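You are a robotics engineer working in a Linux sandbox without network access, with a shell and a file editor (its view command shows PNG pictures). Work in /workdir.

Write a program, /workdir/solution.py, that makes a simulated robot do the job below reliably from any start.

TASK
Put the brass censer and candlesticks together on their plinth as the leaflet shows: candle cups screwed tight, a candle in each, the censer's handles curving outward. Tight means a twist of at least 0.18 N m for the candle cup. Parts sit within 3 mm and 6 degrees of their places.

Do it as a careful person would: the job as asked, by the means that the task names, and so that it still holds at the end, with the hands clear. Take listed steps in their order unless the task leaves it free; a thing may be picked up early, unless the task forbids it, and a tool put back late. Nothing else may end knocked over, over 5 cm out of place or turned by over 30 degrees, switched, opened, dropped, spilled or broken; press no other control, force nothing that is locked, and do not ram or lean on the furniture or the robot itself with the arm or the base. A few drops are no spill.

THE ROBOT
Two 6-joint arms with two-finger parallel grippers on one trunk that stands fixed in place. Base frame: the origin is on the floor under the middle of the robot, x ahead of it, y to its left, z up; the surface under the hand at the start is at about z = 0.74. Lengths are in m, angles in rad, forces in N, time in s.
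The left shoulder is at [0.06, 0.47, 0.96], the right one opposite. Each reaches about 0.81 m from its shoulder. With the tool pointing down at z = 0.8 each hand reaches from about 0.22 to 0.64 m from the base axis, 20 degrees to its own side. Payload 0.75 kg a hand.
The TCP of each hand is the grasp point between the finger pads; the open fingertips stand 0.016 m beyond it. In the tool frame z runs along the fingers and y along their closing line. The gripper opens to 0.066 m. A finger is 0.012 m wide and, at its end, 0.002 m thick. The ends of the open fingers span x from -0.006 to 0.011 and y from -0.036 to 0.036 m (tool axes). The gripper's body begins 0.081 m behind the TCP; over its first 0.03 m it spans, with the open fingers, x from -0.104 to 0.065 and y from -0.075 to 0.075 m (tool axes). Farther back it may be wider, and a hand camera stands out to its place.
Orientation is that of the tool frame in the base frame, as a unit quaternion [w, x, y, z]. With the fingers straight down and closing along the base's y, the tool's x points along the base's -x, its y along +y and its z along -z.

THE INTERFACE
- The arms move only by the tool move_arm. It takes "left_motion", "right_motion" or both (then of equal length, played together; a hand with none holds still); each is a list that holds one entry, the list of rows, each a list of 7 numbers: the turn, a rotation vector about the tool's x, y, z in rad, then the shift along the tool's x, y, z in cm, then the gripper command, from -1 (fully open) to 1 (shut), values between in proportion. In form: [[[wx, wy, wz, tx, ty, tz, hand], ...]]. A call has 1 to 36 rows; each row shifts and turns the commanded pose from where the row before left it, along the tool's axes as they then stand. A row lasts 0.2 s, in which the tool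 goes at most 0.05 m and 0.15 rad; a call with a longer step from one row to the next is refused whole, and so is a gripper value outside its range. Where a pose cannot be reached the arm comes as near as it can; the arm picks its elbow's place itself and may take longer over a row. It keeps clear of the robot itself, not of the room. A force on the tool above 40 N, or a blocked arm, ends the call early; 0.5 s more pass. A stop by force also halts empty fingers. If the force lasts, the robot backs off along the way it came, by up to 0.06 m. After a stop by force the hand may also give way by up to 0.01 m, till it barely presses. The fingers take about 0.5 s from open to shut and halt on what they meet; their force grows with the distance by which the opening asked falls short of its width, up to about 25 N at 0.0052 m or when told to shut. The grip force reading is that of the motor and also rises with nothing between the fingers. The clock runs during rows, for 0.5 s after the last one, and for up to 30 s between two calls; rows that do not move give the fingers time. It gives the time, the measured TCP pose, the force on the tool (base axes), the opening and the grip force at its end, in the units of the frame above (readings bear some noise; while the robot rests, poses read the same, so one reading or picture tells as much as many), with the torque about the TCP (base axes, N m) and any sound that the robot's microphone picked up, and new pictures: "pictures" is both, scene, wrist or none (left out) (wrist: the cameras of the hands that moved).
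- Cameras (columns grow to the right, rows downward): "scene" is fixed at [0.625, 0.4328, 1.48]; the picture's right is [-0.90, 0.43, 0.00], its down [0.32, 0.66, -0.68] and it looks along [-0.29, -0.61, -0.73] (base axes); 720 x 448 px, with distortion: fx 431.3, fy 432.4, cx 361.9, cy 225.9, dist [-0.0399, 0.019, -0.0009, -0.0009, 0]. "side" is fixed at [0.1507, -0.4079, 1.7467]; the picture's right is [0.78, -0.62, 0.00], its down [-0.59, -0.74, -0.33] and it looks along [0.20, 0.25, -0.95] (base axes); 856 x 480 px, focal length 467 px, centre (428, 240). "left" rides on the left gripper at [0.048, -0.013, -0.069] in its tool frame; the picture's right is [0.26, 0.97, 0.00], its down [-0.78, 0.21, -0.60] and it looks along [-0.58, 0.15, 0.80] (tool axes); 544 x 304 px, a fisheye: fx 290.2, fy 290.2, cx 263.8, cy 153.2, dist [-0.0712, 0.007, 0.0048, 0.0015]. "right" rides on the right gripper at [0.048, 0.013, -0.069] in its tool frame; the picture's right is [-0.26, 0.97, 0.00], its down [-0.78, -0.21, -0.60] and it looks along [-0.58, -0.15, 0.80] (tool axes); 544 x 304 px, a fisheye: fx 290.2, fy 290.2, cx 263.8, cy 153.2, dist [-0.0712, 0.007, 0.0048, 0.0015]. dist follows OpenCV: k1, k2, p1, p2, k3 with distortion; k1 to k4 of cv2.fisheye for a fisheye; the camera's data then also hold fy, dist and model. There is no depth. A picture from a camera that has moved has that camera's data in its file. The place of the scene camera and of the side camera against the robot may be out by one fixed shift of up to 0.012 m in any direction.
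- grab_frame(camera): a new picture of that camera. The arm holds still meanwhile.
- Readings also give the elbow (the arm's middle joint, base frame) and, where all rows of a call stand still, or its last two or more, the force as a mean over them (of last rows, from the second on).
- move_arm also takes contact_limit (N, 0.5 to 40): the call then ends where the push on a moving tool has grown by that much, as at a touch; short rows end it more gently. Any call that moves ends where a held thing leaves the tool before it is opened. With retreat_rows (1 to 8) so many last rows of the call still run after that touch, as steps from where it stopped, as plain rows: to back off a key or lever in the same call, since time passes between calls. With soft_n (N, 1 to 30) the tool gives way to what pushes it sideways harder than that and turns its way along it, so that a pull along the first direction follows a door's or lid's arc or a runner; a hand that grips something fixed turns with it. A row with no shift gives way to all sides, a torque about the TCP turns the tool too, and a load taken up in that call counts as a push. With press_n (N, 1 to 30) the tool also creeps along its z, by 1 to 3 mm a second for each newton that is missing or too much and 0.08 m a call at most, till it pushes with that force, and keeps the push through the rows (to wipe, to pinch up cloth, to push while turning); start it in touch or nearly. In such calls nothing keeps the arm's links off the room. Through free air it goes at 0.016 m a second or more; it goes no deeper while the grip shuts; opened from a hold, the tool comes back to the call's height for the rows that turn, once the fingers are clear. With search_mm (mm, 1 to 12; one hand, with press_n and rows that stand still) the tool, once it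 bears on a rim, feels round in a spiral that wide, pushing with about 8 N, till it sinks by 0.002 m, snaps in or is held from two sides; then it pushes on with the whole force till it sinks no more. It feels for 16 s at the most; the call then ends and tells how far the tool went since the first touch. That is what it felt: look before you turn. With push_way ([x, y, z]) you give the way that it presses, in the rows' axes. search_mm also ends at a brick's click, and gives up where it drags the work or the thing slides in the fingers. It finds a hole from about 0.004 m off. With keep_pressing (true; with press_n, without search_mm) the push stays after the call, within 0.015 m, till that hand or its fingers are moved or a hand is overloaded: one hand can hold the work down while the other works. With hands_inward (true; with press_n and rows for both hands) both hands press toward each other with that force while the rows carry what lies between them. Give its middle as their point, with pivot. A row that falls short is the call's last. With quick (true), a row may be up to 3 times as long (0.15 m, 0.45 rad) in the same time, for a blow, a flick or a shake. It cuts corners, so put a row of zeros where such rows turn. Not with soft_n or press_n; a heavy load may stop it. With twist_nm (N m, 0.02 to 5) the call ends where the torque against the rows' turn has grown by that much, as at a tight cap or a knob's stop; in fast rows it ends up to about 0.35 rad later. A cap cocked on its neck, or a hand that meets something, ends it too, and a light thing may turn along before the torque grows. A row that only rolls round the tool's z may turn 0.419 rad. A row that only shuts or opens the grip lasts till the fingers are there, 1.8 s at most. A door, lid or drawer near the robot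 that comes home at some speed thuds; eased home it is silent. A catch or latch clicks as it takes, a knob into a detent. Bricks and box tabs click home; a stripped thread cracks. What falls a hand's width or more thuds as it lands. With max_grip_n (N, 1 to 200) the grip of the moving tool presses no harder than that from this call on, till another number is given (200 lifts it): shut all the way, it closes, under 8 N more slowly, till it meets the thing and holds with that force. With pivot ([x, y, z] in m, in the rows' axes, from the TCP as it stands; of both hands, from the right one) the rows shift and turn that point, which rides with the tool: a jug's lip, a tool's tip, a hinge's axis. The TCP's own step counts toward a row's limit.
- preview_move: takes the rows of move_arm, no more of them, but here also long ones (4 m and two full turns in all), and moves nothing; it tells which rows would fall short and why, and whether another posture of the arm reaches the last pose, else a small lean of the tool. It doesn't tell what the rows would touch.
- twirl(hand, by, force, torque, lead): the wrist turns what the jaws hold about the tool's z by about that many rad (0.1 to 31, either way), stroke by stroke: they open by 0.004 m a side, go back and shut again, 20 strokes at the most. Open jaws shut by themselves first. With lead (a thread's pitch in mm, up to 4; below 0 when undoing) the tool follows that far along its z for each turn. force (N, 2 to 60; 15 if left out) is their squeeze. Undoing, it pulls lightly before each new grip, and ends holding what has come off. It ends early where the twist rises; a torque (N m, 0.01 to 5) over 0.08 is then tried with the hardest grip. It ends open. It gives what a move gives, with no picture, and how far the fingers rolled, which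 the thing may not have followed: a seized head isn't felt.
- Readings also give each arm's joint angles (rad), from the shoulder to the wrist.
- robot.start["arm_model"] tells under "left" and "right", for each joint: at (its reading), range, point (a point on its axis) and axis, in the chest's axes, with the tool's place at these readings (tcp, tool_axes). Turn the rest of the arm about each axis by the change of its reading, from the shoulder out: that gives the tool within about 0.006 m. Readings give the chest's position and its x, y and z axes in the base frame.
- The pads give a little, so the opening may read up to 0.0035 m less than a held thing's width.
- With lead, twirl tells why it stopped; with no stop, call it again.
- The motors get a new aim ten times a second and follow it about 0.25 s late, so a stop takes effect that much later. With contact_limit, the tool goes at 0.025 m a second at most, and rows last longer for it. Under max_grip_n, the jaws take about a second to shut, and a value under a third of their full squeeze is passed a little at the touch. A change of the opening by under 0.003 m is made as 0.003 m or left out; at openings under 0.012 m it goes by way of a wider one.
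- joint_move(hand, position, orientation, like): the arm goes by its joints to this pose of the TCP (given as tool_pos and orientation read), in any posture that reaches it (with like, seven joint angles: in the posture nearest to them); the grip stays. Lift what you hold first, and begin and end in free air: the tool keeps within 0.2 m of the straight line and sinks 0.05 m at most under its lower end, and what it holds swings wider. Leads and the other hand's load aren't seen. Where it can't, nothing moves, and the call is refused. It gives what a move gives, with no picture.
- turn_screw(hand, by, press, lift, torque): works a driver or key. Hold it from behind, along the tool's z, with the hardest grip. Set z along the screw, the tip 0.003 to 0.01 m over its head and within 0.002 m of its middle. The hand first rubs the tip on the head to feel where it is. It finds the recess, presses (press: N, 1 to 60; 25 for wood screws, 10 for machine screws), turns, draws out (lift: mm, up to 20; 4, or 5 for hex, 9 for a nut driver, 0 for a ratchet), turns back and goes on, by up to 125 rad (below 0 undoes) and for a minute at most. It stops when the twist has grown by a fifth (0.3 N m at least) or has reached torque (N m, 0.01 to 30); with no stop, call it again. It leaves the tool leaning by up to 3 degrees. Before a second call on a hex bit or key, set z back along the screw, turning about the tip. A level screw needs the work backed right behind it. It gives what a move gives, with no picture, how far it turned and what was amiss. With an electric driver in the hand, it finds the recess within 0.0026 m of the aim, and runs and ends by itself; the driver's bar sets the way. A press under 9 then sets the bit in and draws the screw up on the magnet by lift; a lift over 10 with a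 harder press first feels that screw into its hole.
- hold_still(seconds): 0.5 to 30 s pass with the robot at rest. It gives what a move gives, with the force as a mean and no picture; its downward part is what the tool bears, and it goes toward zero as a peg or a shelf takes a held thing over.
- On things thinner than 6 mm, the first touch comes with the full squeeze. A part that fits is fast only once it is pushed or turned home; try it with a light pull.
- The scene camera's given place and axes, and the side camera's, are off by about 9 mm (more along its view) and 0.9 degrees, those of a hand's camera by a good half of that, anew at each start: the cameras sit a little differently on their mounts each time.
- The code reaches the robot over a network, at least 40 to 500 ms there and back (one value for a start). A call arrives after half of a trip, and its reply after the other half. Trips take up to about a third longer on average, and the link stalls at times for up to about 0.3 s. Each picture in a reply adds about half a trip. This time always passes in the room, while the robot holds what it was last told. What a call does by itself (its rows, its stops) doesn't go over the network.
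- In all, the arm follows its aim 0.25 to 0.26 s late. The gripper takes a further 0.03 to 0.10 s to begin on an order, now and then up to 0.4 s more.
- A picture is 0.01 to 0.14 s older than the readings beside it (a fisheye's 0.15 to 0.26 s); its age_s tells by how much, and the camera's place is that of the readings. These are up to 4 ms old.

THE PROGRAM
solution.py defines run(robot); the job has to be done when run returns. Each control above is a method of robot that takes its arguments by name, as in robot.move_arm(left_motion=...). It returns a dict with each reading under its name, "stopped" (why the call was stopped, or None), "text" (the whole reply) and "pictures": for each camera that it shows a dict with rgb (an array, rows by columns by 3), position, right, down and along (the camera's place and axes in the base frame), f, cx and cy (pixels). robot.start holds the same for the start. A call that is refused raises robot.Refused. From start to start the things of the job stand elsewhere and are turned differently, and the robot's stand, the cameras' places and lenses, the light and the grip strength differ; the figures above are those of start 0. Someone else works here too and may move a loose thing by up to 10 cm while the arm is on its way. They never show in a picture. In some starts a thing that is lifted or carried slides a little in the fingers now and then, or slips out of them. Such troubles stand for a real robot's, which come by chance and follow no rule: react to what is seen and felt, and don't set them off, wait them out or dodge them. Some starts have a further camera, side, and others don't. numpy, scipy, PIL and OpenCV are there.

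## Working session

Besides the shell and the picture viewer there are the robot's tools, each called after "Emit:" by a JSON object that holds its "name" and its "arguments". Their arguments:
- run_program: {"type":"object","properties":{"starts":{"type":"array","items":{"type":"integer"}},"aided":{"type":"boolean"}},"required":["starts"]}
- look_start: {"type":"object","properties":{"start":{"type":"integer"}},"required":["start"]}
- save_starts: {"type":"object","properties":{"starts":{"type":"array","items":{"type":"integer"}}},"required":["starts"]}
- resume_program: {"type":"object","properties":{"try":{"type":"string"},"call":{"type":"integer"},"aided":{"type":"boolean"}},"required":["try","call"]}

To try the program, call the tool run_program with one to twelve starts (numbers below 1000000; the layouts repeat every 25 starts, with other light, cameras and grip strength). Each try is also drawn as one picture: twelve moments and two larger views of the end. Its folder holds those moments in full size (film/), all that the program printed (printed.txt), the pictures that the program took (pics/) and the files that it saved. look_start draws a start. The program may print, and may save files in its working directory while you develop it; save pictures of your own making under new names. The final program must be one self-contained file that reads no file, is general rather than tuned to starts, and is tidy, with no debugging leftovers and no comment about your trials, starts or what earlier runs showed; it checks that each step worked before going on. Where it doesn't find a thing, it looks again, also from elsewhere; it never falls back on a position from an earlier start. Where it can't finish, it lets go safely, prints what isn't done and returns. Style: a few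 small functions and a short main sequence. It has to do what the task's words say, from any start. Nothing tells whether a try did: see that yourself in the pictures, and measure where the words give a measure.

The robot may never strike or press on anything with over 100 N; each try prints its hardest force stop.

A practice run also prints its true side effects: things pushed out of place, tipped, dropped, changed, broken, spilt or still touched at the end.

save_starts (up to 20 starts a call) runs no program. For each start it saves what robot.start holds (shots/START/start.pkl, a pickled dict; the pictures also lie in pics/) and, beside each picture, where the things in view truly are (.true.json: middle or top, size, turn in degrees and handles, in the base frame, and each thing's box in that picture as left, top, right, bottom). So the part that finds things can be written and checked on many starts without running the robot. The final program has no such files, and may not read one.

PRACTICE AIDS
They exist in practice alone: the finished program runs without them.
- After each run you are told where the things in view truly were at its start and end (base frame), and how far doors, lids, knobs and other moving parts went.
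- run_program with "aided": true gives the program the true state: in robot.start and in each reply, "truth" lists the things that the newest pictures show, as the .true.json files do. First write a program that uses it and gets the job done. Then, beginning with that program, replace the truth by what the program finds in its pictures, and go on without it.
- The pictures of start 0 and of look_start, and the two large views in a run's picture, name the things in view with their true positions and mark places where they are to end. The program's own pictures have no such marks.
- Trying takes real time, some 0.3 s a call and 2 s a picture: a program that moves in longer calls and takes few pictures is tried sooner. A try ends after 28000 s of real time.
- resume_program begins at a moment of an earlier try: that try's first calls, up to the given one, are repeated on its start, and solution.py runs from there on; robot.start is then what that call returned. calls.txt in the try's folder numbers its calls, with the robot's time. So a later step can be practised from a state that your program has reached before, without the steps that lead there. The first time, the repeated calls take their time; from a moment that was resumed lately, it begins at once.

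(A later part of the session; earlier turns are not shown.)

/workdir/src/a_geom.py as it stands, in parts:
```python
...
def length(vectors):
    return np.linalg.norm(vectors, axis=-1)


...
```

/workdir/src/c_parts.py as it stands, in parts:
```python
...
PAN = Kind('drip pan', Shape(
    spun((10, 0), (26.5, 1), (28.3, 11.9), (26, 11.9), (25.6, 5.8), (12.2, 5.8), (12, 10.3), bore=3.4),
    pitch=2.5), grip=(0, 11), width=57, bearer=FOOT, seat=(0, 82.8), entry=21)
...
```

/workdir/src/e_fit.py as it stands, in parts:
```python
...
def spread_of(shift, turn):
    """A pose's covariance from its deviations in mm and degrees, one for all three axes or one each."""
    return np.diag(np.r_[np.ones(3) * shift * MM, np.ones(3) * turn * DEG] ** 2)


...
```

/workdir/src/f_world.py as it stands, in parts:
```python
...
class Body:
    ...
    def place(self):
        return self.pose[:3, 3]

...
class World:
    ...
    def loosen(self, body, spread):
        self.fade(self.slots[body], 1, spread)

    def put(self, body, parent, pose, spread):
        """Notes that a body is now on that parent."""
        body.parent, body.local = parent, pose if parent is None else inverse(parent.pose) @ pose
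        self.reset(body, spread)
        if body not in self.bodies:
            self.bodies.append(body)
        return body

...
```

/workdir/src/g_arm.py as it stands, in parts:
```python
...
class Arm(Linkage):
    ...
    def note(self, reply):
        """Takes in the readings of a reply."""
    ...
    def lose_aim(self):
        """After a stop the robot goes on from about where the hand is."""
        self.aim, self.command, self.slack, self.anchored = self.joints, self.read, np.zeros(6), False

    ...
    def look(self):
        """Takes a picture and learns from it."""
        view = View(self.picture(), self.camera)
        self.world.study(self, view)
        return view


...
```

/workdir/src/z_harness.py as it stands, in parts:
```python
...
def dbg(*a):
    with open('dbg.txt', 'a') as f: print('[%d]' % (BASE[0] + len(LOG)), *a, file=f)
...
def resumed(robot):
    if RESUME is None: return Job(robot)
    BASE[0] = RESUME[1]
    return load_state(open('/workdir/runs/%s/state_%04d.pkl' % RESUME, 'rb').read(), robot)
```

```bash
cd /workdir; cat src/i_find.py src/j_search.py src/z_harness.py build.py
```

```text
# ---------------------------------------------------------------- finding things

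def seeds(view, kind, places, others):
    """Poses among the places at which the kind's material fills its shape in the view, the best first."""
    shape, rated = kind.shape, []
    places = places[view.shows(places + shape.middle) & (length(places - view.eye) < 0.38 + shape.size / 3)]
    places = places[~hidden(view.eye, places + shape.middle + 0.2 * unit(places + shape.middle - view.eye), others)]
    for angle in np.arange(0, kind.period or 0.1, 25 * DEG) if len(places) else ():
        spokes = apply(frame(turn=UP * angle), shape.dots[::1 + len(shape.dots) // 30] - shape.middle)
        inside, around = (view.sample(view.matter[kind.matter], view.project(
            places[:, None] + shape.middle + reach * spokes)).mean(1) for reach in (0.6, 1.6))
        rated += [(rate, frame(place, UP * angle)) for rate, place in zip(inside - 0.4 * around, places) if rate > 0.35]
    return [pose for _, pose in sorted(rated, key=lambda pair: -pair[0])[:120]]


def guesses(view, kind, area, others):
    """A few rough poses within the area (x range, y range) at which the kind's rim lies on the view's edges."""
    spacing = max(0.014, kind.shape.size / 5)
    level = TABLE if kind is PLINTH else TRAY
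    places = np.stack(np.meshgrid(*(np.arange(*ends, spacing) for ends in area), [level]), -1).reshape(-1, 3)
    spread = spread_of(np.array([1, 1, 0]) * spacing / MM / 2.5, np.array([0, 0, 10 * bool(kind.period)]))
    rated, best = [], []
    for pose in seeds(view, kind, places, others):
        trace = Trace(view, kind, pose, others, most=60)
        if trace.rim.sum() >= 12:
            nudge = trace.seek(spread, 150)
            rated.append((trace.rate(nudge[None], 2.5)[0] * min(1, trace.extent / 120), nudged(pose, nudge)))
    for _, pose in sorted(rated, key=lambda pair: -pair[0]):
        if sum(length(pose[:3, 3] - other[:3, 3]) < spacing for other in best) < 1 + bool(kind.period):
            best.append(pose)
    return best[:6]


def merit(view, kind, found):
    """How sure a fit is of a thing that stands free: its edges met, its material, and enough of it in sight."""
    if found is None:
        return 0
    hull = cv2.convexHull(np.float32(view.project(apply(found.pose, kind.shape.dots))))
    return found.met * found.border * min(1, found.extent / (0.75 * cv2.arcLength(hull, True)))


def matches(arm, view, kinds, area):
    """The merit, kind and pose of each likely thing in the view that is not known yet, the surest first."""
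    world, found = arm.world, []
    others = [arm.fingers(), *world.bodies]
    for kind in kinds:
        for pose in guesses(view, kind, area, others):
            link = world.motion(arm, pose[:3, 3])
            spread = link @ world.cov @ link.T + spread_of(np.array([3, 3, 1.5]), np.array([0.3, 0.3, 4]))
            fitted = fit(view, kind, pose, spread, others)
            if (rate := merit(view, kind, fitted)) > 0.58:
                ray = fitted.pose[:3, 3] - view.eye
                place = view.eye + ray * (pose[2, 3] - view.eye[2]) / ray[2]
                found.append((rate, kind, frame(place, UP * heading(fitted.pose))))
            dbg('match', kind.name, pose[:2, 3] * 1000, round(float(rate), 2)) if rate > 0.45 else 0
    return sorted(found, key=lambda match: -match[0])


def covered(view, kind, pose, bodies):
    """Whether a known thing takes up the place of this one in the view."""
    middle = view.project(apply(pose, kind.shape.middle))
    hulls = (cv2.convexHull(np.float32(view.project(body.dots))) for body in bodies if body.kind not in RACKED)
    return any(cv2.pointPolygonTest(hull, middle.tolist(), False) >= 0 for hull in hulls)


def missing(world, kinds):
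    return [kind for kind in kinds if len(world.of_kind(kind)) < 1 + (kind in PAIRS)]


def discover(arm, view, kinds, area):
    """Notes the missing things that show in the view, and drops those seen only once that it belies."""
    world = arm.world
    for body in world.bodies:
        if body.seen is False and body.sightings < 2:
            dbg('forget', body.kind.name)
            world.forget(body)
    for _, kind, pose in matches(arm, view, missing(world, kinds), area):
        if missing(world, [kind]) and not covered(view, kind, pose, world.bodies):
            spread = spread_of(np.array([4, 4, 0.3 if kind is PLINTH else 1.5]), np.array([0.1, 0.1, 4]))
            body = world.put(Body(kind), None, pose, spread)
            if not world.measure(arm, view, body):
                world.forget(body)


def fill_rack(arm, view, rack):
    """Notes what stands in each of a rack's two holes, and which way round."""
    world, kind, spread = arm.world, RACKED[rack.kind], spread_of(np.array([1, 1, 0.7]), np.array([1.5, 1.5, 3]))
    for side in (-30, 30):
        poses = [rack.pose @ frame(np.array([0, side, 2.5]) * MM, UP * turn) for turn in (0, np.pi)]
        if missing(world, [kind]) and all(length(b.place - poses[0][:3, 3]) > 0.02 for b in world.of_kind(kind)):
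            fits = [fit(view, kind, pose, spread, [arm.fingers(), *world.bodies]) for pose in poses]
            rates = [found.met * found.border if found else 0 for found in fits]
            dbg('rack', kind.name, np.round(rates, 2))
            if max(rates) > 0.4:
                world.measure(arm, view, world.put(Body(kind), rack, poses[np.argmax(rates)], spread))


@dataclass
class Ground:
    """A part of the table with the kinds that stand there and the places (x, y, bearing) to look at it from."""
    side: str
    kinds: tuple
    area: tuple
    lookouts: tuple


MIDDLE = Ground('right', (PLINTH,), ((0.17, 0.72), (-0.45, 0)),
                ((0.36, -0.2, 0), (0.44, -0.2, 80), (0.48, -0.22, -10), (0.42, -0.25, -80)))
DARK_TRAY = Ground('right', CENSER_PARTS, ((0.17, 0.72), (-0.78, -0.35)),
                   ((0.40, -0.53, -90), (0.42, -0.56, 90), (0.45, -0.56, 0), (0.32, -0.56, 170)))
RED_TRAY = Ground('left', CANDLESTICK_PARTS, ((0.17, 0.72), (-0.12, 0.36)),
                  ((0.40, -0.06, -70), (0.37, 0.1, 0), (0.44, 0.1, -90), (0.51, 0.11, -10), (0.43, 0.13, 70)))


def park(arm):
    look_at(arm, 0.40, 0.3 if arm.side == 'left' else -0.42, 0)


def tune(arm):
    """Learns where an arm's camera sits, and leaves it parked."""
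    arm.anchor()
    pictures = []
    for bearing in (50, -50, 0):
        look_at(arm, 0.40, 0.2 if arm.side == 'left' else -0.35, bearing * DEG)
        pictures.append(arm.picture())
    arm.mount, share = fit_mount(arm.mount, arm.width, pictures)
    dbg('tuned', arm.side, arm.bias * 1000, share)
    park(arm)


def search(arm, ground, kinds):
    """Looks over a ground, from ever new places, until all of the kinds are found and seen twice."""
    world, draws = arm.world, np.random.default_rng(len(arm.world.slots))
    for rounds in range(3):
        for x, y, bearing in ground.lookouts + draws.normal(size=(len(ground.lookouts), 3)) * [0.02, 0.03, 25] * rounds:
            look_at(arm, x, y, bearing * DEG)
            discover(arm, arm.look(), kinds, ground.area)
            if not missing(world, kinds) and all(b.sightings > 1 for b in world.bodies if b.kind in kinds):
                return
    if missing(world, kinds):
        raise Trouble('cannot find the ' + ', '.join(kind.name for kind in missing(world, kinds)))


def inspect_rack(arm, rack):
    """Looks along a rack from close by to note what stands in it."""
    for turn in sorted((90, -90, 60, -120), key=lambda turn: -np.cos(heading(rack.pose) + turn * DEG))[:3]:
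        if missing(arm.world, [RACKED[rack.kind]]):
            look_at(arm, *rack.place[:2], heading(rack.pose) + turn * DEG, 0.15)
            fill_rack(arm, arm.look(), rack)


def bare_places(arm):
    """Places between the arms round which the pictures show only flat table or tray, and known things."""
    world, cell = arm.world, 0.004
    grid = np.stack(np.meshgrid(np.arange(0.15, 0.56, cell), np.arange(-0.2, 0.2, cell), [TABLE + 0.002]), -1)[:, :, 0]
    points, shown, rough = grid.reshape(-1, 3), False, False
    for x, y, bearing in ((0.33, 0.0, -90), (0.36, -0.02, -20), (0.30, 0.0, -150)):
        look_at(arm, x, y, bearing * DEG)
        view = arm.look()
        slope = length(np.concatenate([cv2.blur(s, (3, 3)) for s in view.slopes], -1)) / (view.colour.sum(-1) + 60)
        odd = np.uint8((slope > 0.022) | (cv2.blur(view.matter['wood'] + view.matter['cloth'], (7, 7)) < 0.5))
        for body in world.bodies:
            cv2.fillConvexPoly(odd, hull := cv2.convexHull(np.int32(view.project(body.dots))), 0)
            cv2.polylines(odd, [hull], True, 0, 13)
        clear = view.shows(points) & ~arm.fingers(4 * MM).hides(view.eye, points) & (length(points - view.eye) < 0.45)
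        odd = view.sample(cv2.dilate(odd, np.ones((3, 3))), view.project(grid)).ravel() > 0
        shown, rough = shown | clear, rough | clear & odd
    room = cv2.distanceTransform(np.pad(np.uint8(shown & ~rough).reshape(grid.shape[:2]), 1), cv2.DIST_L2, 5)
    np.savez('bare.npz', shown=shown.reshape(grid.shape[:2]), rough=rough.reshape(grid.shape[:2]), room=room)  # dbg
    return grid[(room[1:-1, 1:-1] * cell > 0.042) & (grid[..., 0] > Room(world).dots[:, 0].min() - 0.01)]


import pickle, time, os, io, traceback
np.set_printoptions(suppress=True, linewidth=220, precision=2)
U = np.array([1e3, 1e3, 1e3, 57.3, 57.3, 57.3])
LOG, LOOKS, BASE = [], [0], [0]
def dbg(*a):
    with open('dbg.txt', 'a') as f: print('[%d]' % (BASE[0] + len(LOG)), *a, file=f)
def short(b): return b.kind.name.split()[-1][:4]
class Spy:
    def __init__(s, robot): s.robot, s.start, s.Refused = robot, robot.start, robot.Refused
    def __getattr__(s, name):
        def call(**kw):
            r = getattr(s.robot, name)(**kw)
            LOG.append((name, kw, {k: v for k, v in r.items() if k != 'pictures'}))
            if r.get('stopped'): dbg('STOP', name, r['stopped'])
            if 'sound' in r and r['sound']: dbg('SOUND', r['sound'])
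            return r
        return call
_study = World.study
def study(self, arm, view):
    before = arm.camera; n = BASE[0] + len(LOG)
    _study(self, arm, view)
    held = arm.load
    dbg('look', arm.side[0], (gap(arm.camera, before) * U).round(1), ' '.join('%s%s%d/%d' % (short(b), '+' if b.seen else '!', b.found.met * 100, b.found.border * 100) for b in self.bodies if b.seen is False or b.seen and (b.parent is not None or length(b.place - arm.place) < .09)))
    ids = {b: i for i, b in enumerate(self.bodies)}
    pickle.dump(dict(n=n, side=arm.side, png=cv2.imencode('.png', view.lens['rgb'])[1], lens={k: v for k, v in view.lens.items() if k != 'rgb'}, camera=arm.camera, before=before, hand=arm.pose, width=arm.width,
        joints=arm.joints, slack=arm.slack, aim=arm.aim, errors=arm.errors, read=arm.read,
        bodies=[(b.kind.name, b.pose, b.seen, 'hand' if b.parent is arm else ids.get(b.parent), b.local) for b in self.bodies]), open('look_%04d.pkl' % n, 'wb'))
World.study = study
def _names(): return {id(v): k for k, v in globals().items() if isinstance(v, (Kind, type))}
def save_state(tag, state, robot):
    names = _names(); names[id(robot)] = 'robot'
    class P(pickle.Pickler):
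        def persistent_id(s, o): return names.get(id(o))
    for a in state.arms: a.reply = {k: v for k, v in a.reply.items() if k != 'pictures'}
    P(open('state_%04d.pkl' % (BASE[0] + len(LOG)), 'wb')).dump(state); dbg('state saved', tag)
def load_state(data, robot):
    class Q(pickle.Unpickler):
        def persistent_load(s, k): return robot if k == 'robot' else globals()[k]
    return Q(io.BytesIO(data)).load()
def run(robot):
    t = time.time()
    try: main(Spy(robot))
    except Exception: dbg(traceback.format_exc()); print(traceback.format_exc()[-400:])
    pickle.dump(({k: v for k, v in robot.start.items()}, LOG), open('log.pkl', 'wb')); print('real %.0f s, cpu %.0f s, calls %d' % (time.time() - t, time.process_time(), len(LOG)))
RESUME = None
def resumed(robot):
    if RESUME is None: return Job(robot)
    BASE[0] = RESUME[1]
    return load_state(open('/workdir/runs/%s/state_%04d.pkl' % RESUME, 'rb').read(), robot)
"""python build.py [experiment.py | RUN:CALL]...: dev build; python build.py final: tidy build."""
import glob, re, sys
src = ''.join(open(f).read() for f in sorted(glob.glob('/workdir/src/[a-y]_*.py')))
if 'final' in sys.argv:
    src = ''.join(l for l in src.splitlines(True) if not l.lstrip().startswith('dbg(') and not l.rstrip().endswith('# dbg')).rstrip() + '\n'
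else:
    src = src.replace('job = Job(robot)', 'job = resumed(robot)')
    src += '\nmain = run\n' + open('/workdir/src/z_harness.py').read()
    for arg in sys.argv[1:]:
        if ':' in arg: src += 'RESUME = (%r, %s)\n' % (glob.glob('/workdir/runs/%s*' % arg.split(':')[0])[0].split('/')[-1], arg.split(':')[1])
        else: src += open(arg).read()
compile(src, 'solution.py', 'exec')
open('/workdir/solution.py', 'w').write(src); print(len(src.splitlines()), 'lines')
```

```bash
cd /workdir; cat src/k_handle.py src/m_job.py; cat tmp/lk.py tmp/dev.py tmp/d.sh
```

```text
# ---------------------------------------------------------------- picking and placing

def grasp_of(kind, turn, pitch):
    """The hand's pose in a part's frame."""
    pinch = np.array([0 if kind is CUP else 2.5, 0, 8]) * MM
    return downward(np.array([kind.grip[0], 0, kind.grip[1]]) * MM, turn, pitch) @ frame(-pinch)


def opening_for(kind):
    return min(WIDEST, (kind.width + 16) * MM)


def strain(arm, room, pose, kind):
    """How badly a hand pose suits for taking or leaving a part; under 1 is good, over 10 will not do."""
    joints, miss = arm.solve(pose)
    if miss > 1 * MM:
        return 20 + miss / MM
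    miss = arm.solve(raised(pose, (kind.entry + 15) * MM), joints)[1]
    clearance = min(room.clearance(raised(pose, lift), hand_boxes(opening_for(kind))) for lift in (0, 0.02))
    return (3 * miss / MM + 12 * np.exp(-clearance / (3 * MM)) + 4 * max(0, 0.7 - joints[2])
            + 0.03 * joints[5] ** 2 + 0.1 * abs(joints[3]))


def turned(pose, period):
    """The pose turned about its z by each multiple of the period, or finely all round."""
    return [pose @ frame(turn=UP * turn) for turn in np.arange(0, 2 * np.pi - 0.1, period or 15 * DEG)]


def plan(arm, part, goals, across=None):
    """The grasp, and the one of the part's goal poses, that serve best, with their strain.

    At the goal the camera should look square to the direction across, where one is given.
    """
    room, kind, rated, best = Room(arm.world, part), part.kind, {}, (None, None, np.inf)

    def rate(pose, across=None):
        key = tuple(np.round(pose[:3].ravel(), 3))
        if key not in rated:
            rated[key] = strain(arm, room, pose, kind)
        return rated[key] + (0 if across is None else (pose[:3, 0] @ across) ** 2)

    for pitch in np.array([0, 10, 20, 30, 40]) * DEG:
        for turn, blind in (kind.flats or dict.fromkeys(range(0, 360, 15), 0)).items():
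            for grasp in [grasp_of(kind, turn * DEG, p) for p in ({pitch, -pitch} if kind.flats else [pitch])]:
                if (first := rate(part.pose @ grasp) + 6 * pitch + blind) < best[2]:
                    best = min([best] + [(grasp, goal, first + rate(goal @ grasp, across)) for goal in goals],
                               key=lambda option: option[2])
        if best[2] < 6 * pitch + 1.5:
            break
    dbg('plan', arm.side, kind.name, 'pitch %.0f strain %.1f' % ((np.pi - lean(best[0])) / DEG, best[2]))
    return best


def gripped(part, hand):
    """A part's pose once the closing fingers have centred and squared it."""
    local, kind = inverse(hand) @ part.pose, part.kind
    pinch = np.array([kind.grip[0], 0, kind.grip[1]]) * MM
    axes = local[:3, :3]
    axes = frame(turn=np.cross(axes[:, 2], unit(axes[:, 2] * [1, 0, 1])))[:3, :3] @ axes
    if kind.flats:
        normal = axes[:, np.argmax(abs(axes[1]))]
        axes = frame(turn=np.cross(normal, [0, np.sign(normal[1]), 0]))[:3, :3] @ axes
    return hand @ frame(apply(local, pinch) * [1, 0, 1] - axes @ pinch, axes)


def pick(arm, part, grasp):
    """Takes a part and lifts it clear."""
    world, kind = arm.world, part.kind
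    above = (kind.shape.high[2] - kind.grip[1] * MM) + 0.012
    arm.opening = opening_for(kind)
    travel(arm, arm.solve(raised(part.pose @ grasp, above + 0.04), stiff=0.1)[0])
    for height in (above + 0.012, above / 2, 0.001):
        arm.look()
        if not part.seen:
            raise Trouble(f'the {kind.name} is not where it was')
        arm.glide(raised(part.pose @ grasp, height), 0.3)
    arm.look()
    line_up(arm, np.zeros(3), (part.pose @ grasp)[:3, 3], 0.8 * MM)
    dbg('pick off', gap(part.pose @ grasp, arm.pose) * U)
    hand = arm.pose
    arm.relax()
    arm.set_opening(0, max_grip_n=12 if kind is CANDLE else 200)
    dbg('closed', arm.width / MM, arm.reply[arm.side + '_finger_force'], gap(arm.pose, hand) * U)
    if not -4 < arm.width / MM - kind.width < 3:
        raise Trouble(f'the {kind.name} is not between the fingers')
    world.put(part, arm, gripped(part, arm.pose), spread_of(np.array([0.7, 0.5, 0.4]), np.array([0.5, 0.5, 1])))
    before = part.local
    arm.look()
    dbg('in hand', part.seen, gap(part.local, before) * U, arm.width / MM)
    arm.glide(raised(arm.pose, 0.035), 0.3)
    arm.look()
    dbg('in hand', part.seen, gap(part.local, before) * U, arm.width / MM)


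def line_up(arm, tip, spot, tolerance):
    """Turns the waist and the wrist till the shoulder alone would bring a point of the hand onto the spot."""
    push = np.zeros(6)
    for _ in range(7):
        joints, point = arm.joints, apply(arm.pose, tip)
        moves = (lever(point - arm.place) @ arm.hand_at(joints)[1]) * [1, 1, 0, 0, 1, 0]
        step = np.linalg.lstsq(moves, spot - point)[0] * [1, 0, 1, 1, 1, 1]
        misses = abs(step) * length(moves.T)
        dbg('  line', (step * length(moves.T))[[0, 4]] * 1000)
        if length(misses) < tolerance:
            break
        push = np.where(misses > tolerance / 2, step + push * (push * step > 0), 0)
        arm.follow([joints + push], free=False)
        push = np.where(abs(arm.joints - joints) < 0.001, np.clip(push, -0.004, 0.004), 0)


def lower(arm, target, entry):
    """Lets the part in the hand down till it bears on something lightly; tells how high above its target.

    Till the part has entered, the shoulder works alone, since every other joint jerks it aside.
    """
    part, stalls, axis = arm.load, 0, None
    while (height := part.place[2] - target[2, 3]) > -0.006 and stalls < 2:
        depth = 0.004 + 0.0015 * stalls
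        if height > entry - 0.003 or height < 0.004:
            arm.follow([arm.joints + np.eye(6)[1] * depth / -arm.hand_at(arm.joints)[1][2, 1]], 0.2, free=False)
        else:
            axis = frame(part.place, target[:3, :3]) if axis is None else axis
            arm.glide(raised(axis, part.place[2] - depth - axis[2, 3]) @ inverse(part.local), 0.2, free=False)
        stalls = stalls + 1 if height - (part.place[2] - target[2, 3]) < 0.001 else 0
        dbg('  down', gap(part.pose, target) * U, ((arm.aim - arm.joints - arm.lag(arm.joints, arm.slack)) * 1000).round())
    return height


def insert(arm, parent, seat):
    """Brings the part in the hand onto its seat, a pose on the parent, trying again a little aside where it catches."""
    world, part = arm.world, arm.load
    kind, entry = part.kind, part.kind.entry * MM if parent else 0.005

    def target(height=0.0):
        return raised((parent.pose if parent else np.eye(4)) @ seat, height)

    def hand(height):
        return target(height) @ inverse(part.local)

    ahead = frame(unit(hand(0)[:3, 0] * [1, 1, 0]) * -0.015)
    travel(arm, arm.solve(ahead @ hand(entry + 0.04), stiff=0.1)[0])
    arm.look()
    arm.glide(hand(entry + 0.022), 0.3)
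    for attempt in range(12):
        aside = frame(0.5 * MM * np.sqrt(max(0, attempt - 1)) * np.array([np.cos(2.4 * attempt), np.sin(2.4 * attempt), 0]))
        for height in (0.012, 0.005) if attempt == 0 and parent else (0.005,):
            arm.look()
            arm.glide(aside @ hand(entry + height), 0.3)
            dbg('hover off', gap(part.pose, target(entry + height)) * U)
        if parent:
            arm.look()
            line_up(arm, part.local[:3, 3], (aside @ target(entry))[:3, 3], 0.5 * MM)
        height = lower(arm, target(), entry if parent else -np.inf)
        arm.relax()
        arm.look()
        dbg('lowered', attempt, gap(part.pose, target()) * U)
        if not parent or height < min(0.003, entry / 2) or kind is CUP:
            return
        arm.glide(hand(entry + 0.012), 0.3, free=False)
    raise Trouble(f'the {kind.name} does not go in')


def release(arm, parent, seat):
    world, part = arm.world, arm.load
    kind, target = part.kind, (parent.pose if parent else np.eye(4)) @ seat
    arm.set_opening(opening_for(kind))
    world.put(part, parent, part.pose, spread_of(0.7, 1))
    arm.look()
    arm.glide(raised(arm.pose, kind.shape.high[2] - kind.grip[1] * MM + 0.035), 0.4)
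    arm.look()
    off = gap(part.pose, (parent.pose if parent else np.eye(4)) @ seat)
    dbg('left', part.seen, off * U)
    flat = frame(part.place - UP * off[2] * bool(parent), UP * heading(part.pose))
    world.put(part, parent, flat, spread_of(np.array([0.7, 0.7, 0.7]), np.array([0.2, 0.2, 1])))


def place(arm, parent, seat):
    insert(arm, parent, seat)
    if not (parent and arm.load.kind is CUP):
        release(arm, parent, seat)


# ---------------------------------------------------------------- the job

class Job:
    def __init__(self, robot):
        self.world = World()
        self.left, self.right = self.arms = [Arm(robot, self.world, side) for side in ('left', 'right')]
        self.fitted, self.bare = [], None

    def survey(self):
        """Finds the plinth, all parts, and room to pass a part from hand to hand."""
        for arm in self.arms:
            tune(arm)
        for arm, grounds in ((self.right, (MIDDLE, DARK_TRAY)), (self.left, (RED_TRAY,))):
            for ground in grounds:
                search(arm, ground, ground.kinds)
            inspect_rack(arm, self.world.of_kind(grounds[-1].kinds[-1])[0])
            if arm is self.left:
                self.bare = bare_places(arm)
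            park(arm)
        self.fitted = self.world.of_kind(PLINTH)

    def free_seats(self, kind):
        """The bearers, and the poses on them, that still lack a part of this kind."""
        seat = frame(np.array([kind.seat[0], 0, kind.seat[1]]) * MM)
        seats = [(bearer, frame(turn=UP * turn) @ seat) for bearer in self.fitted if bearer.kind is kind.bearer
                 for turn in ((0, np.pi) if kind.seat[0] else (0,))]
        return [(bearer, seat) for bearer, seat in seats
                if all(length(part.place - apply(bearer.pose, seat[:3, 3])) > 0.02
                       for part in self.fitted if part.kind is kind)]

    def loose(self, kind):
        return [part for part in self.world.of_kind(kind) if part not in self.fitted]

    def find(self, kind):
        arm, ground = (self.right, DARK_TRAY) if ORDER.index(kind) < ORDER.index(FOOT) else (self.left, RED_TRAY)
        rack = [rack for rack in RACKED if RACKED[rack] is kind]
        if rack:
            inspect_rack(arm, self.world.of_kind(rack[0])[0])
        else:
            search(arm, ground, [kind])
        if not self.loose(kind):
            raise Trouble(f'cannot find the {kind.name}')

    def recover(self):
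        for arm in self.arms:
            if arm.load and arm.width > (arm.load.kind.width - 4) * MM:
                raise Trouble('holding')
            if arm.load:
                self.world.forget(arm.load)
            arm.set_opening(0.04)
            park(arm)
            arm.set_opening(WIDEST)

    def pass_over(self, part):
        """The left hand sets a part down where the right hand reaches it."""
        dots = Room(self.world, part).dots
        room = KDTree(dots[:, :2]).query(self.bare[:, :2])[0]
        stretch = np.max([length(self.bare - arm.shoulder) for arm in self.arms], 0)
        spot = frame(self.bare[np.argmin(stretch + 3 * np.maximum(0.06 - room, 0))])
        dbg('spot', spot[:3, 3] * 1000)
        grasp, goal, _ = plan(self.left, part, turned(spot @ frame(turn=UP * heading(part.pose)), 0))
        if self.right.place[1] > -0.3:
            park(self.right)
        pick(self.left, part, grasp)
        place(self.left, None, goal)
        park(self.left)

    def fit_one(self, kind, bearer, seat):
        """Brings a loose part of the kind to its seat."""
        if not self.loose(kind):
            self.find(kind)
        loose = self.loose(kind)
        part = min(loose, key=lambda part: length(part.place - self.right.shoulder))
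        across = self.fitted[0].pose[:3, 0] if kind.bearer is PLINTH else None
        grasp, goal, cost = plan(self.right, part, turned(bearer.pose @ seat, kind.period), across)
        if kind.bearer is not BOWL and part.place[1] > -0.15 and (cost > 3 or lean(grasp) < np.pi - 0.1):
            self.pass_over(part)
            grasp, goal, cost = plan(self.right, part, turned(bearer.pose @ seat, kind.period), across)
        seat = inverse(bearer.pose) @ goal
        pick(self.right, part, grasp)
        place(self.right, bearer, seat)
        self.fitted.append(part)


def run(robot):
    job = Job(robot)
    if not job.fitted:
        job.survey()
    for kind in ORDER:
        for _ in range(5):
            if seats := job.free_seats(kind):
                save_state(kind.name, job, robot)  # dbg
                try:
                    job.fit_one(kind, *seats[0])
                    if kind is CUP: return save_state('cup on', job, robot)  # dbg
                except Trouble as trouble:
                    dbg('TROUBLE', trouble)
                    job.recover()
    park(job.right)
# python tmp/lk.py run n1 n2 ... [-z] [-raw]: overlays of looks
from dev import *
KINDS={k.name:k for k in list(globals().values()) if isinstance(k,Kind)}
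def load_look(f):
    d=pickle.load(open(f,'rb'));d['lens']['rgb']=cv2.imdecode(d['png'],1);v=View(d['lens'],d['camera'])
    h=Fingers(d['hand'],d['width'],1.2*MM);bs=[]
    for name,pose,seen,par,loc in d['bodies']:
        b=Body(KINDS[name]);b.local=pose;b.seen=seen;b.par=par;bs.append(b)
        if par=='hand': b.pads=Fingers(d['hand'],max(d['width'],b.kind.width*MM)+1.2*MM,0)
    return d,v,h,bs
if __name__=='__main__':
    run=glob.glob(f'/workdir/runs/{sys.argv[1]}*')[0];ims=[];z='-z' in sys.argv
    for n in sys.argv[2:]:
        if n[0]=='-': continue
        d,v,h,bs=load_look(f'{run}/look_{int(n):04d}.pkl')
        sc=2.4 if z else 1.2
        for things in ([[]] if '-raw' in sys.argv else [[],[h]+bs] if '-both' in sys.argv else [[h]+bs]):
            im=overlay(v,things,sc,n)
            if z: im=np.ascontiguousarray(im[0:430,int(165*sc):int(165*sc)+500]);cv2.putText(im,n,(3,14),0,.5,(0,255,255))
            ims.append(im)
    mont(ims,min(len(ims),3 if z else 2))
import sys,pickle,json,glob,time; sys.path.insert(0,'/workdir/tmp')
from util import *
for f in sorted(glob.glob('/workdir/src/[a-y]_*.py')): exec(compile(open(f).read(),f,'exec'))
np.set_printoptions(suppress=True,linewidth=220,precision=2)
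from lay import truth
U=np.array([1e3,1e3,1e3,57.3,57.3,57.3])
def overlay(view,things,sc=2,label='',gam=.7):
    im=bgr(view.lens,label,sc,gam)
    for b in things:
        if not isinstance(b,Body): continue
        try: t=Trace(view,b.kind,b.pose,[getattr(b,'pads',o) if isinstance(o,Fingers) else o for o in things if o is not b])
        except Exception as e: continue
        col={True:(0,255,0),False:(0,0,255),None:(255,0,255)}[b.seen]
        for q,r in zip((t.pixels+.5)*sc-.5,t.rim): cv2.circle(im,(int(round(q[0])),int(round(q[1]))),1 if sc>1.7 else 0,col if r else (255,160,0),-1)
    return im
VERB=[0]
def dbg(*a):
    if VERB[0]: print('   ',*a)
#!/bin/bash
# d.sh run from to
awk -v a=${2:-0} -v b=${3:-99999} '{n=$1; gsub(/[\[\]]/,"",n); if (n+0>=a && n+0<=b || $1 !~ /^\[/) print}' /workdir/runs/$1*/dbg.txt | grep -v "match\|travel h" | sed -E 's/ +/ /g; s/\[ /[/g; s/([0-9]\.[0-9])[0-9]+/\1/g' | cut -c1-150
```

```bash
cd /workdir/tmp; python lk.py 016 1073 1083 1090 -z -both; ./d.sh 016 1018 1100; cat ../runs/016_start0/calls.txt | tail -3; ls ../runs/016_start0 | grep -v look_
```

```text
[1018] look r [-0.2 -0.3 0.3 0.1 -0.1 -0.1] bowl+77/88 lid+77/64 foot+76/89 pan+71/97
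[1018] left True [0.6 0.2 4.2 -0.9 1.4 0.5]
[1018] state saved candle cup
[1018] plan right candle cup pitch 40 strain 4.8
[1018] spot [278. -40. 742.]
[1018] plan left candle cup pitch 0 strain 0.4
[1024] look l [3.2 -2.7 -0.1 -0.2 -0.2 0.1] cup+73/93 cand+75/63
[1026] look l [0.5 -0.4 -0.3 0.1 -0.1 -0. ] cup+66/39 cup+72/72 cand+75/51
[1028] look l [0.3 -0.2 -0.1 0. -0. 0.1] cup+68/52 cup+68/62 rack+74/97 cand+77/47
[1030] look l [0.1 -0.1 0.2 -0. 0.1 0.1] cup+70/59 cup+67/62 rack+73/98 cand+75/35
[1030] line [-1.5 0.0]
[1031] line [-1.5 -0.2]
[1032] line [-0.8 -0.0]
[1033] line [-0.7 -0.2]
[1033] pick off [0.6 0.4 -0.3 0.0 -0.0 -0.0]
[1035] closed 24.6 24.8 [-1.3 -1.1 0.6 0.1 0.0 0.1]
[1036] look l [0. -0. 0. 0. 0. -0.] cup+61/38 rack+73/97
[1036] in hand True [0.3 0.1 -0.3 -0.1 0.2 0.0] 24.6
[1038] look l [-0. -0.4 -0.2 -0. -0. -0.1] cup+58/52
[1038] in hand True [0.5 -0.0 -0.5 0.1 0.4 -0.0] 24.6
[1042] look l [0.8 0.5 -0.9 -0.5 -0.1 0.3] cup+64/63
[1044] look l [0.2 -0.3 -0.2 0. -0.1 -0.1] cup+64/63
[1045] hover off [0.0 0.0 0.3 0.0 -0.0 -0.2 ]
[1046] down [-2.0 2.8 4.6 0.6 0.4 -0.2] [0. 0. -5. -4. 0. 4.]
[1047] down [-2.0 3.2 2.5 0.7 0.4 -0.2] [0. 4. -5. -4. 2. 4.]
[1048] down [-2.0 3.2 2.5 0.7 0.4 -0.2] [0. 7. -3. -4. 2. 4.]
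[1049] down [-1.8 3.1 2.3 0.7 0.4 -0.2] [0. 10. -5. -4. 3. 4.]
[1051] look l [0. 0. 0. 0. 0. 0.] cup+60/60
[1051] lowered 0 [-2.1 3.2 2.7 0.8 0.6 -0.2]
[1053] look l [0.3 -0.6 0.2 0. -0.1 0. ] cup+63/65
[1055] look l [1. -0.8 -0.4 0.5 -0. 0. ] cup+65/63
[1055] left True [-1.6 3.3 3.6 1.5 1.6 -0.2]
[1058] plan right candle cup pitch 0 strain 0.1
[1061] look r [2.2 0.6 -1.1 0. -0.1 -0.2] pede+64/85 cup+72/74
[1063] look r [0.6 -0.3 0.8 -0. 0.1 0. ] cup+71/66
[1065] look r [0.9 0.1 0.2 0.1 -0. 0.1] cup+68/66
[1067] look r [0.6 -0.2 0.1 0.1 0. 0.1] cup+67/68
[1067] line [1.1 0.4]
[1068] line [-0.7 -0.1]
[1068] pick off [0.4 -0.7 -1.8 -0.4 0.2 -0.0]
[1070] closed 24.2 25.0 [1.1 -0.4 0.2 -0.2 0.1 -0.0]
[1071] look r [0.4 -0.1 0.2 0. 0.1 0. ] cup+63/61
[1071] in hand True [-0.1 0.1 -0.2 0.2 0.9 -0. ] 24.2
[1073] look r [0.1 -0.3 -0.2 0.1 0.1 -0.1] pan+73/37 cup+68/56
[1073] in hand True [-0.2 0.1 -0.2 0.3 1.0 -0.0] 24.2
[1077] look r [0.2 -0.3 -0.9 -0.1 0.2 -0.5] bowl+84/99 pan+66/99 cup+66/61
[1079] look r [-0.5 0. -0.1 0. 0. 0. ] bowl+78/93 fini+79/90 lid+80/64 hand+68/95 pan+70/98 cup+66/81 foot+78/96
[1080] hover off [0.3 0.1 2.2 -0. -0.1 0.2 ]
[1081] look r [-0.3 0. 0.4 0.1 0. 0. ] bowl+70/95 fini+76/78 lid+81/49 hand+59/93 pan+69/94 cup+64/78 foot+78/95
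[1082] hover off [-0.2 -0.6 0.6 0.0 0.0 0.0]
[1083] look r [0.2 -0.3 -0.1 -0. 0.1 0. ] bowl+70/82 fini+70/79 lid+78/58 hand+67/99 pan+69/96 cup+65/79 foot+75/97
[1083] line [0.5 -1.7]
[1084] line [0.2 -0.1]
[1085] down [-0.4 -0.2 7.2 -0.1 0.4 0.0] [-0. -6. -5. -2. -0. 2.]
[1086] down [0.2 0.1 6.0 -0. -0.4 0.0] [-3. 6. 1. 4. -0. -1.]
[1087] down [0.8 0.3 5.7 0.2 -0.6 -0.1] [0. 8. -3. 5. 6. -5.]
[1088] down [0.3 0.0 5.8 0.2 -0.2 -0.0] [2. 10. -3. -1. -2. -0.]
[1090] look r [0.2 -0.3 0.1 0.2 0.1 -0. ] bowl+74/81 lid+77/45 hand+75/99 pan+71/95 cup+63/77 foot+73/97
[1090] lowered 0 [0.3 0.0 5.9 0.2 -0.1 -0.0]
[1090] state saved cup on
1088 1956.4 s move_arm
1089 1957.3 s move_arm
1090 1958.3 s move_arm
calls.txt
dbg.txt
film
film.png
log.pkl
pics
printed.txt
solution.py
state_0221.pkl
state_0260.pkl
state_0302.pkl
state_0345.pkl
state_0432.pkl
state_0517.pkl
state_0642.pkl
state_0770.pkl
state_0935.pkl
state_1018.pkl
state_1090.pkl
```

View /workdir/tmp/a.png

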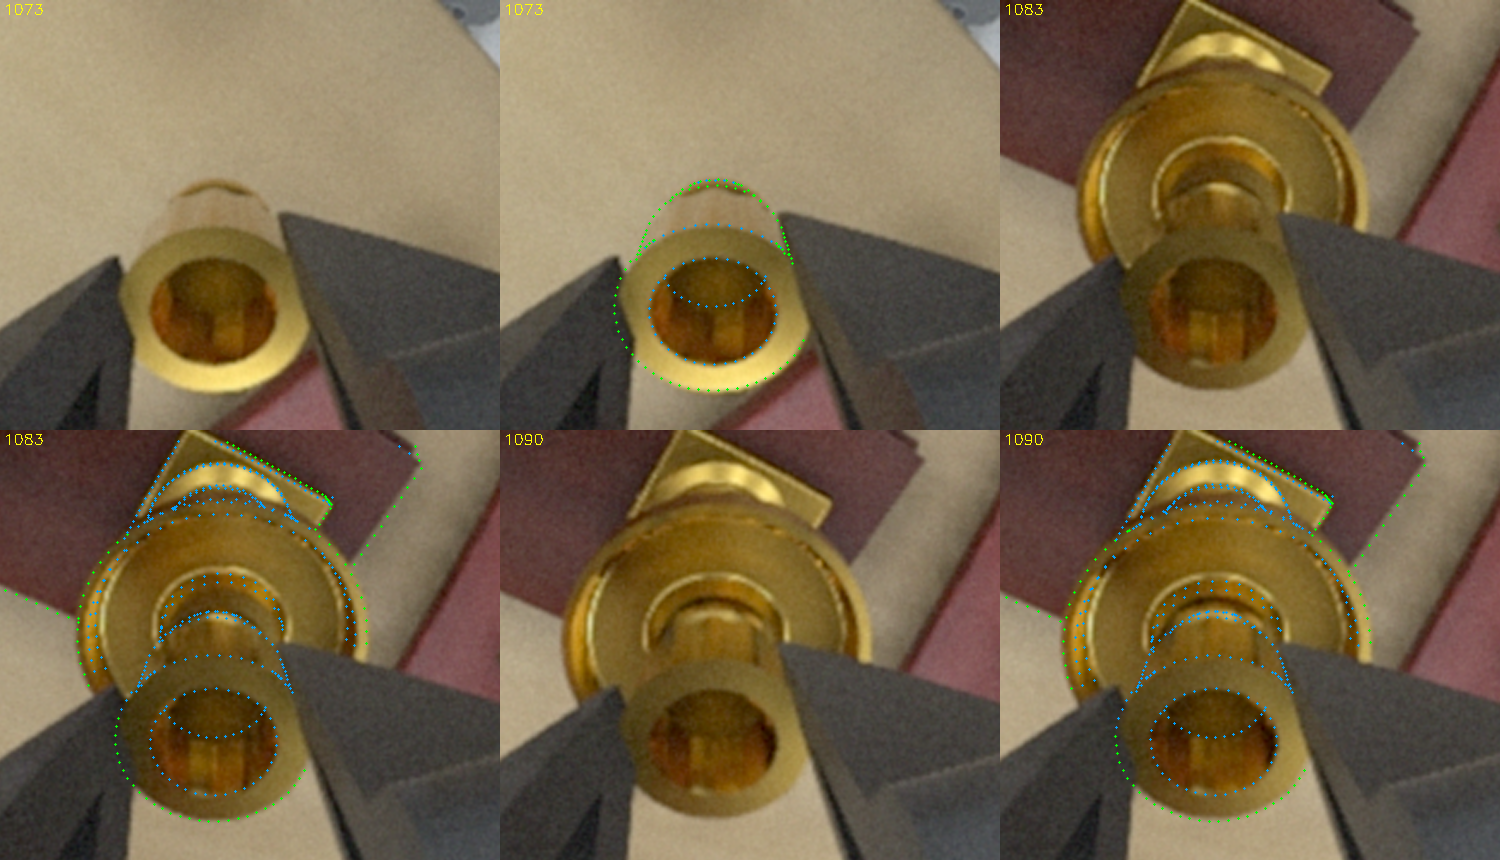

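```bash
cd /workdir; cat > tmp/exp.py <<'E'
def main(robot):
    job = resumed(robot); arm = job.right; world = job.world
    cup = arm.load
    arm.note(robot.start)
    pan = [b for b in job.fitted if b.kind is PAN and length(b.place[:2] - cup.place[:2]) < .02][0]
    foot = pan.parent
    def show(tag, r):
        dbg(tag, 'z %.1f' % (arm.place[2] * 1000), 'xy', (arm.place - foot.place)[:2] * 1000, 'j', arm.joints, 'w', arm.width, '\n   TEXT', r['text'][:900])
    world.put(cup, foot, cup.pose, spread_of(.7, 1))
    for by in (3.0, 6.3, 6.3, 12.6, 12.6, 12.6):
        r = arm.note(robot.twirl(hand='right', by=by, force=15, torque=0.25, lead=1.0)); arm.lose_aim()
        show('twirl %.1f' % by, r)
        world.loosen(cup, spread_of(np.array([.3, .3, 2]), .5))
        arm.opening = arm.width
        arm.look()
        dbg('cup', cup.seen, cup.local[:3, 3] * 1000, 'foot', foot.local[:3, 3] * 1000)
        if r['stopped'] or 'tight' in r['text']: break
E
python build.py 016:1090 tmp/exp.py
```

```text
1506 lines
```

Emit:
{"name": "resume_program", "arguments": {"try": "016_start0", "call": 1090}}

```text
start 0: the program ran to its end; ended at 1981 s after 2 calls; force stops 0; side effects: none; picture: runs/017_start0/film.png
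truly, at the start (base frame, m): rosewood plinth middle [0.454, -0.192, 0.753], turned -100.0 degrees; candlestick foot middle [0.321, 0.184, 0.796], turned -92.0 degrees; candlestick stem middle [0.497, 0.201, 0.772], turned -92.0 degrees; drip pan middle [0.404, 0.18, 0.75], turned -92.0 degrees; red candle middle [0.543, 0.15, 0.777], turned -92.0 degrees; candlestick foot middle [0.317, 0.074, 0.796], turned -92.0 degrees; candlestick stem middle [0.491, 0.042, 0.772], turned -92.0 degrees; drip pan middle [0.4, 0.07, 0.75], turned -92.0 degrees; red candle middle [0.541, 0.09, 0.777], turned -92.0 degrees; censer pedestal middle [0.325, -0.451, 0.767], turned -93.0 degrees; censer bowl middle [0.39, -0.549, 0.769], turned -93.0 degrees; censer handle middle [0.415, -0.449, 0.776], turned -93.0 degrees; censer handle middle [0.475, -0.452, 0.776], turned -93.0 degrees; censer lid middle [0.473, -0.543, 0.765], turned -48.0 degrees; lotus bud finial middle [0.319, -0.612, 0.76], turned 78.0 degrees; candle cup middle [0.48, 0.147, 0.758], turned -92.0 degrees
truly, at the end (base frame, m): rosewood plinth middle [0.454, -0.192, 0.753], turned -100.0 degrees; candlestick foot middle [0.434, -0.303, 0.812], turned 170.0 degrees; candlestick stem middle [0.433, -0.303, 0.815], turned -107.0 degrees; drip pan middle [0.434, -0.303, 0.849], turned -139.0 degrees; red candle middle [0.54, 0.151, 0.777], turned -93.0 degrees; candlestick foot middle [0.473, -0.082, 0.812], turned -100.0 degrees; candlestick stem middle [0.472, -0.083, 0.815], turned 152.0 degrees; drip pan middle [0.472, -0.082, 0.849], turned -146.0 degrees; red candle middle [0.537, 0.091, 0.777], turned -93.0 degrees; censer pedestal middle [0.453, -0.192, 0.783], turned -100.0 degrees; censer bowl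 middle [0.453, -0.193, 0.819], turned -101.0 degrees; censer handle middle [0.462, -0.146, 0.844], turned 79.0 degrees; censer handle middle [0.444, -0.24, 0.844], turned -101.0 degrees; censer lid middle [0.453, -0.193, 0.859], turned 20.0 degrees; lotus bud finial middle [0.454, -0.193, 0.885], turned 138.0 degrees; candle cup middle [0.477, 0.149, 0.758], turned -93.0 degrees
real 18 s, cpu 1 s, calls 2
```

```bash
cd /workdir; ls runs; cat runs/017_start0/dbg.txt; cat runs/017_start0/printed.txt | head; tail -3 runs/017_start0/calls.txt
```

```text
003_start0
004_start25
005_start25
006_start2
009_start10
010_start1
010_start12
010_start7
011_start0
012_start0
013_start0
014_start0
015_start0
016_start0
017_start0
[1091] STOP twirl the grip shut on nothing
[1091] twirl 3.0 z 904.2 xy [ 3.02 -1.9 ] j [0.74 0.79 0.87 0.02 1.41 2.99] w 0.0 
   TEXT clock: 1979.8
left_tool_pos: [0.3163, 0.294, 0.974]
left_orientation: [0.03, -0.004, 0.999, -0.024]
left_contact_force: [0.5, -1.9, 1.5]
left_mean force: [0.97, -0.97, 0.81]
left_moment: [0.12, 0.18, 0.02]
left_gripper_width: 0.0427
left_finger_force: 0.1
left_joint angles: [0.599, -0.162, 0.0, 2.046, 0.007, 1.182, 0.602]
left_elbow: [0.069, 0.464, 1.266]
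right_tool_pos: [0.4754, -0.0836, 0.9039]
right_orientation: [-0.019, 0.902, 0.43, 0.03]
right_contact_force: [2.1, 3.3, 0.8]
right_mean force: [3.77, 3.68, 0.65]
right_moment: [-0.01, -0.03, 0.01]
right_gripper_width: 0.0
right_finger_force: 13.0
right_joint angles: [0.742, 0.787, 0.0, 0.871, 0.021, 1.412, 2.99]
right_elbow: [0.248, -0.298, 1.129]
chest position: [0.0001, 0.0, 0.96]
chest axes: [[1.0, 0.0, 0.0], [0.0, 1.0, 0.0], [0.0, 0.0, 1.0]]
fingers rolled: 2.443
strokes: 2
stopped: the grip shut on nothing
[1092] look r [ 0.  -1.8 -0.7  0.5 -0.  -0.1] pan+61/74 foot+61/60
[1092] cup None [  0.59   0.78 102.12] foot [111.11  -0.14  21.57]
real 18 s, cpu 1 s, calls 2
1090 1958.9 s move_arm
1091 1979.8 s twirl
1092 1980.8 s move_arm
```

```bash
cd /workdir/tmp; python lk.py 017 1092 -both; ls ../runs/017_start0/film ../runs/017_start0/pics
```

```text
../runs/017_start0/film:
00_438s.png
01_513s.png
02_572s.png
03_670s.png
04_786s.png
05_871s.png
06_1022s.png
07_1137s.png
08_1334s.png
09_1559s.png
10_1730s.png
11_1981s.png

../runs/017_start0/pics:
1158_right.json
1158_right.png
1160_right.json
1160_right.png
```

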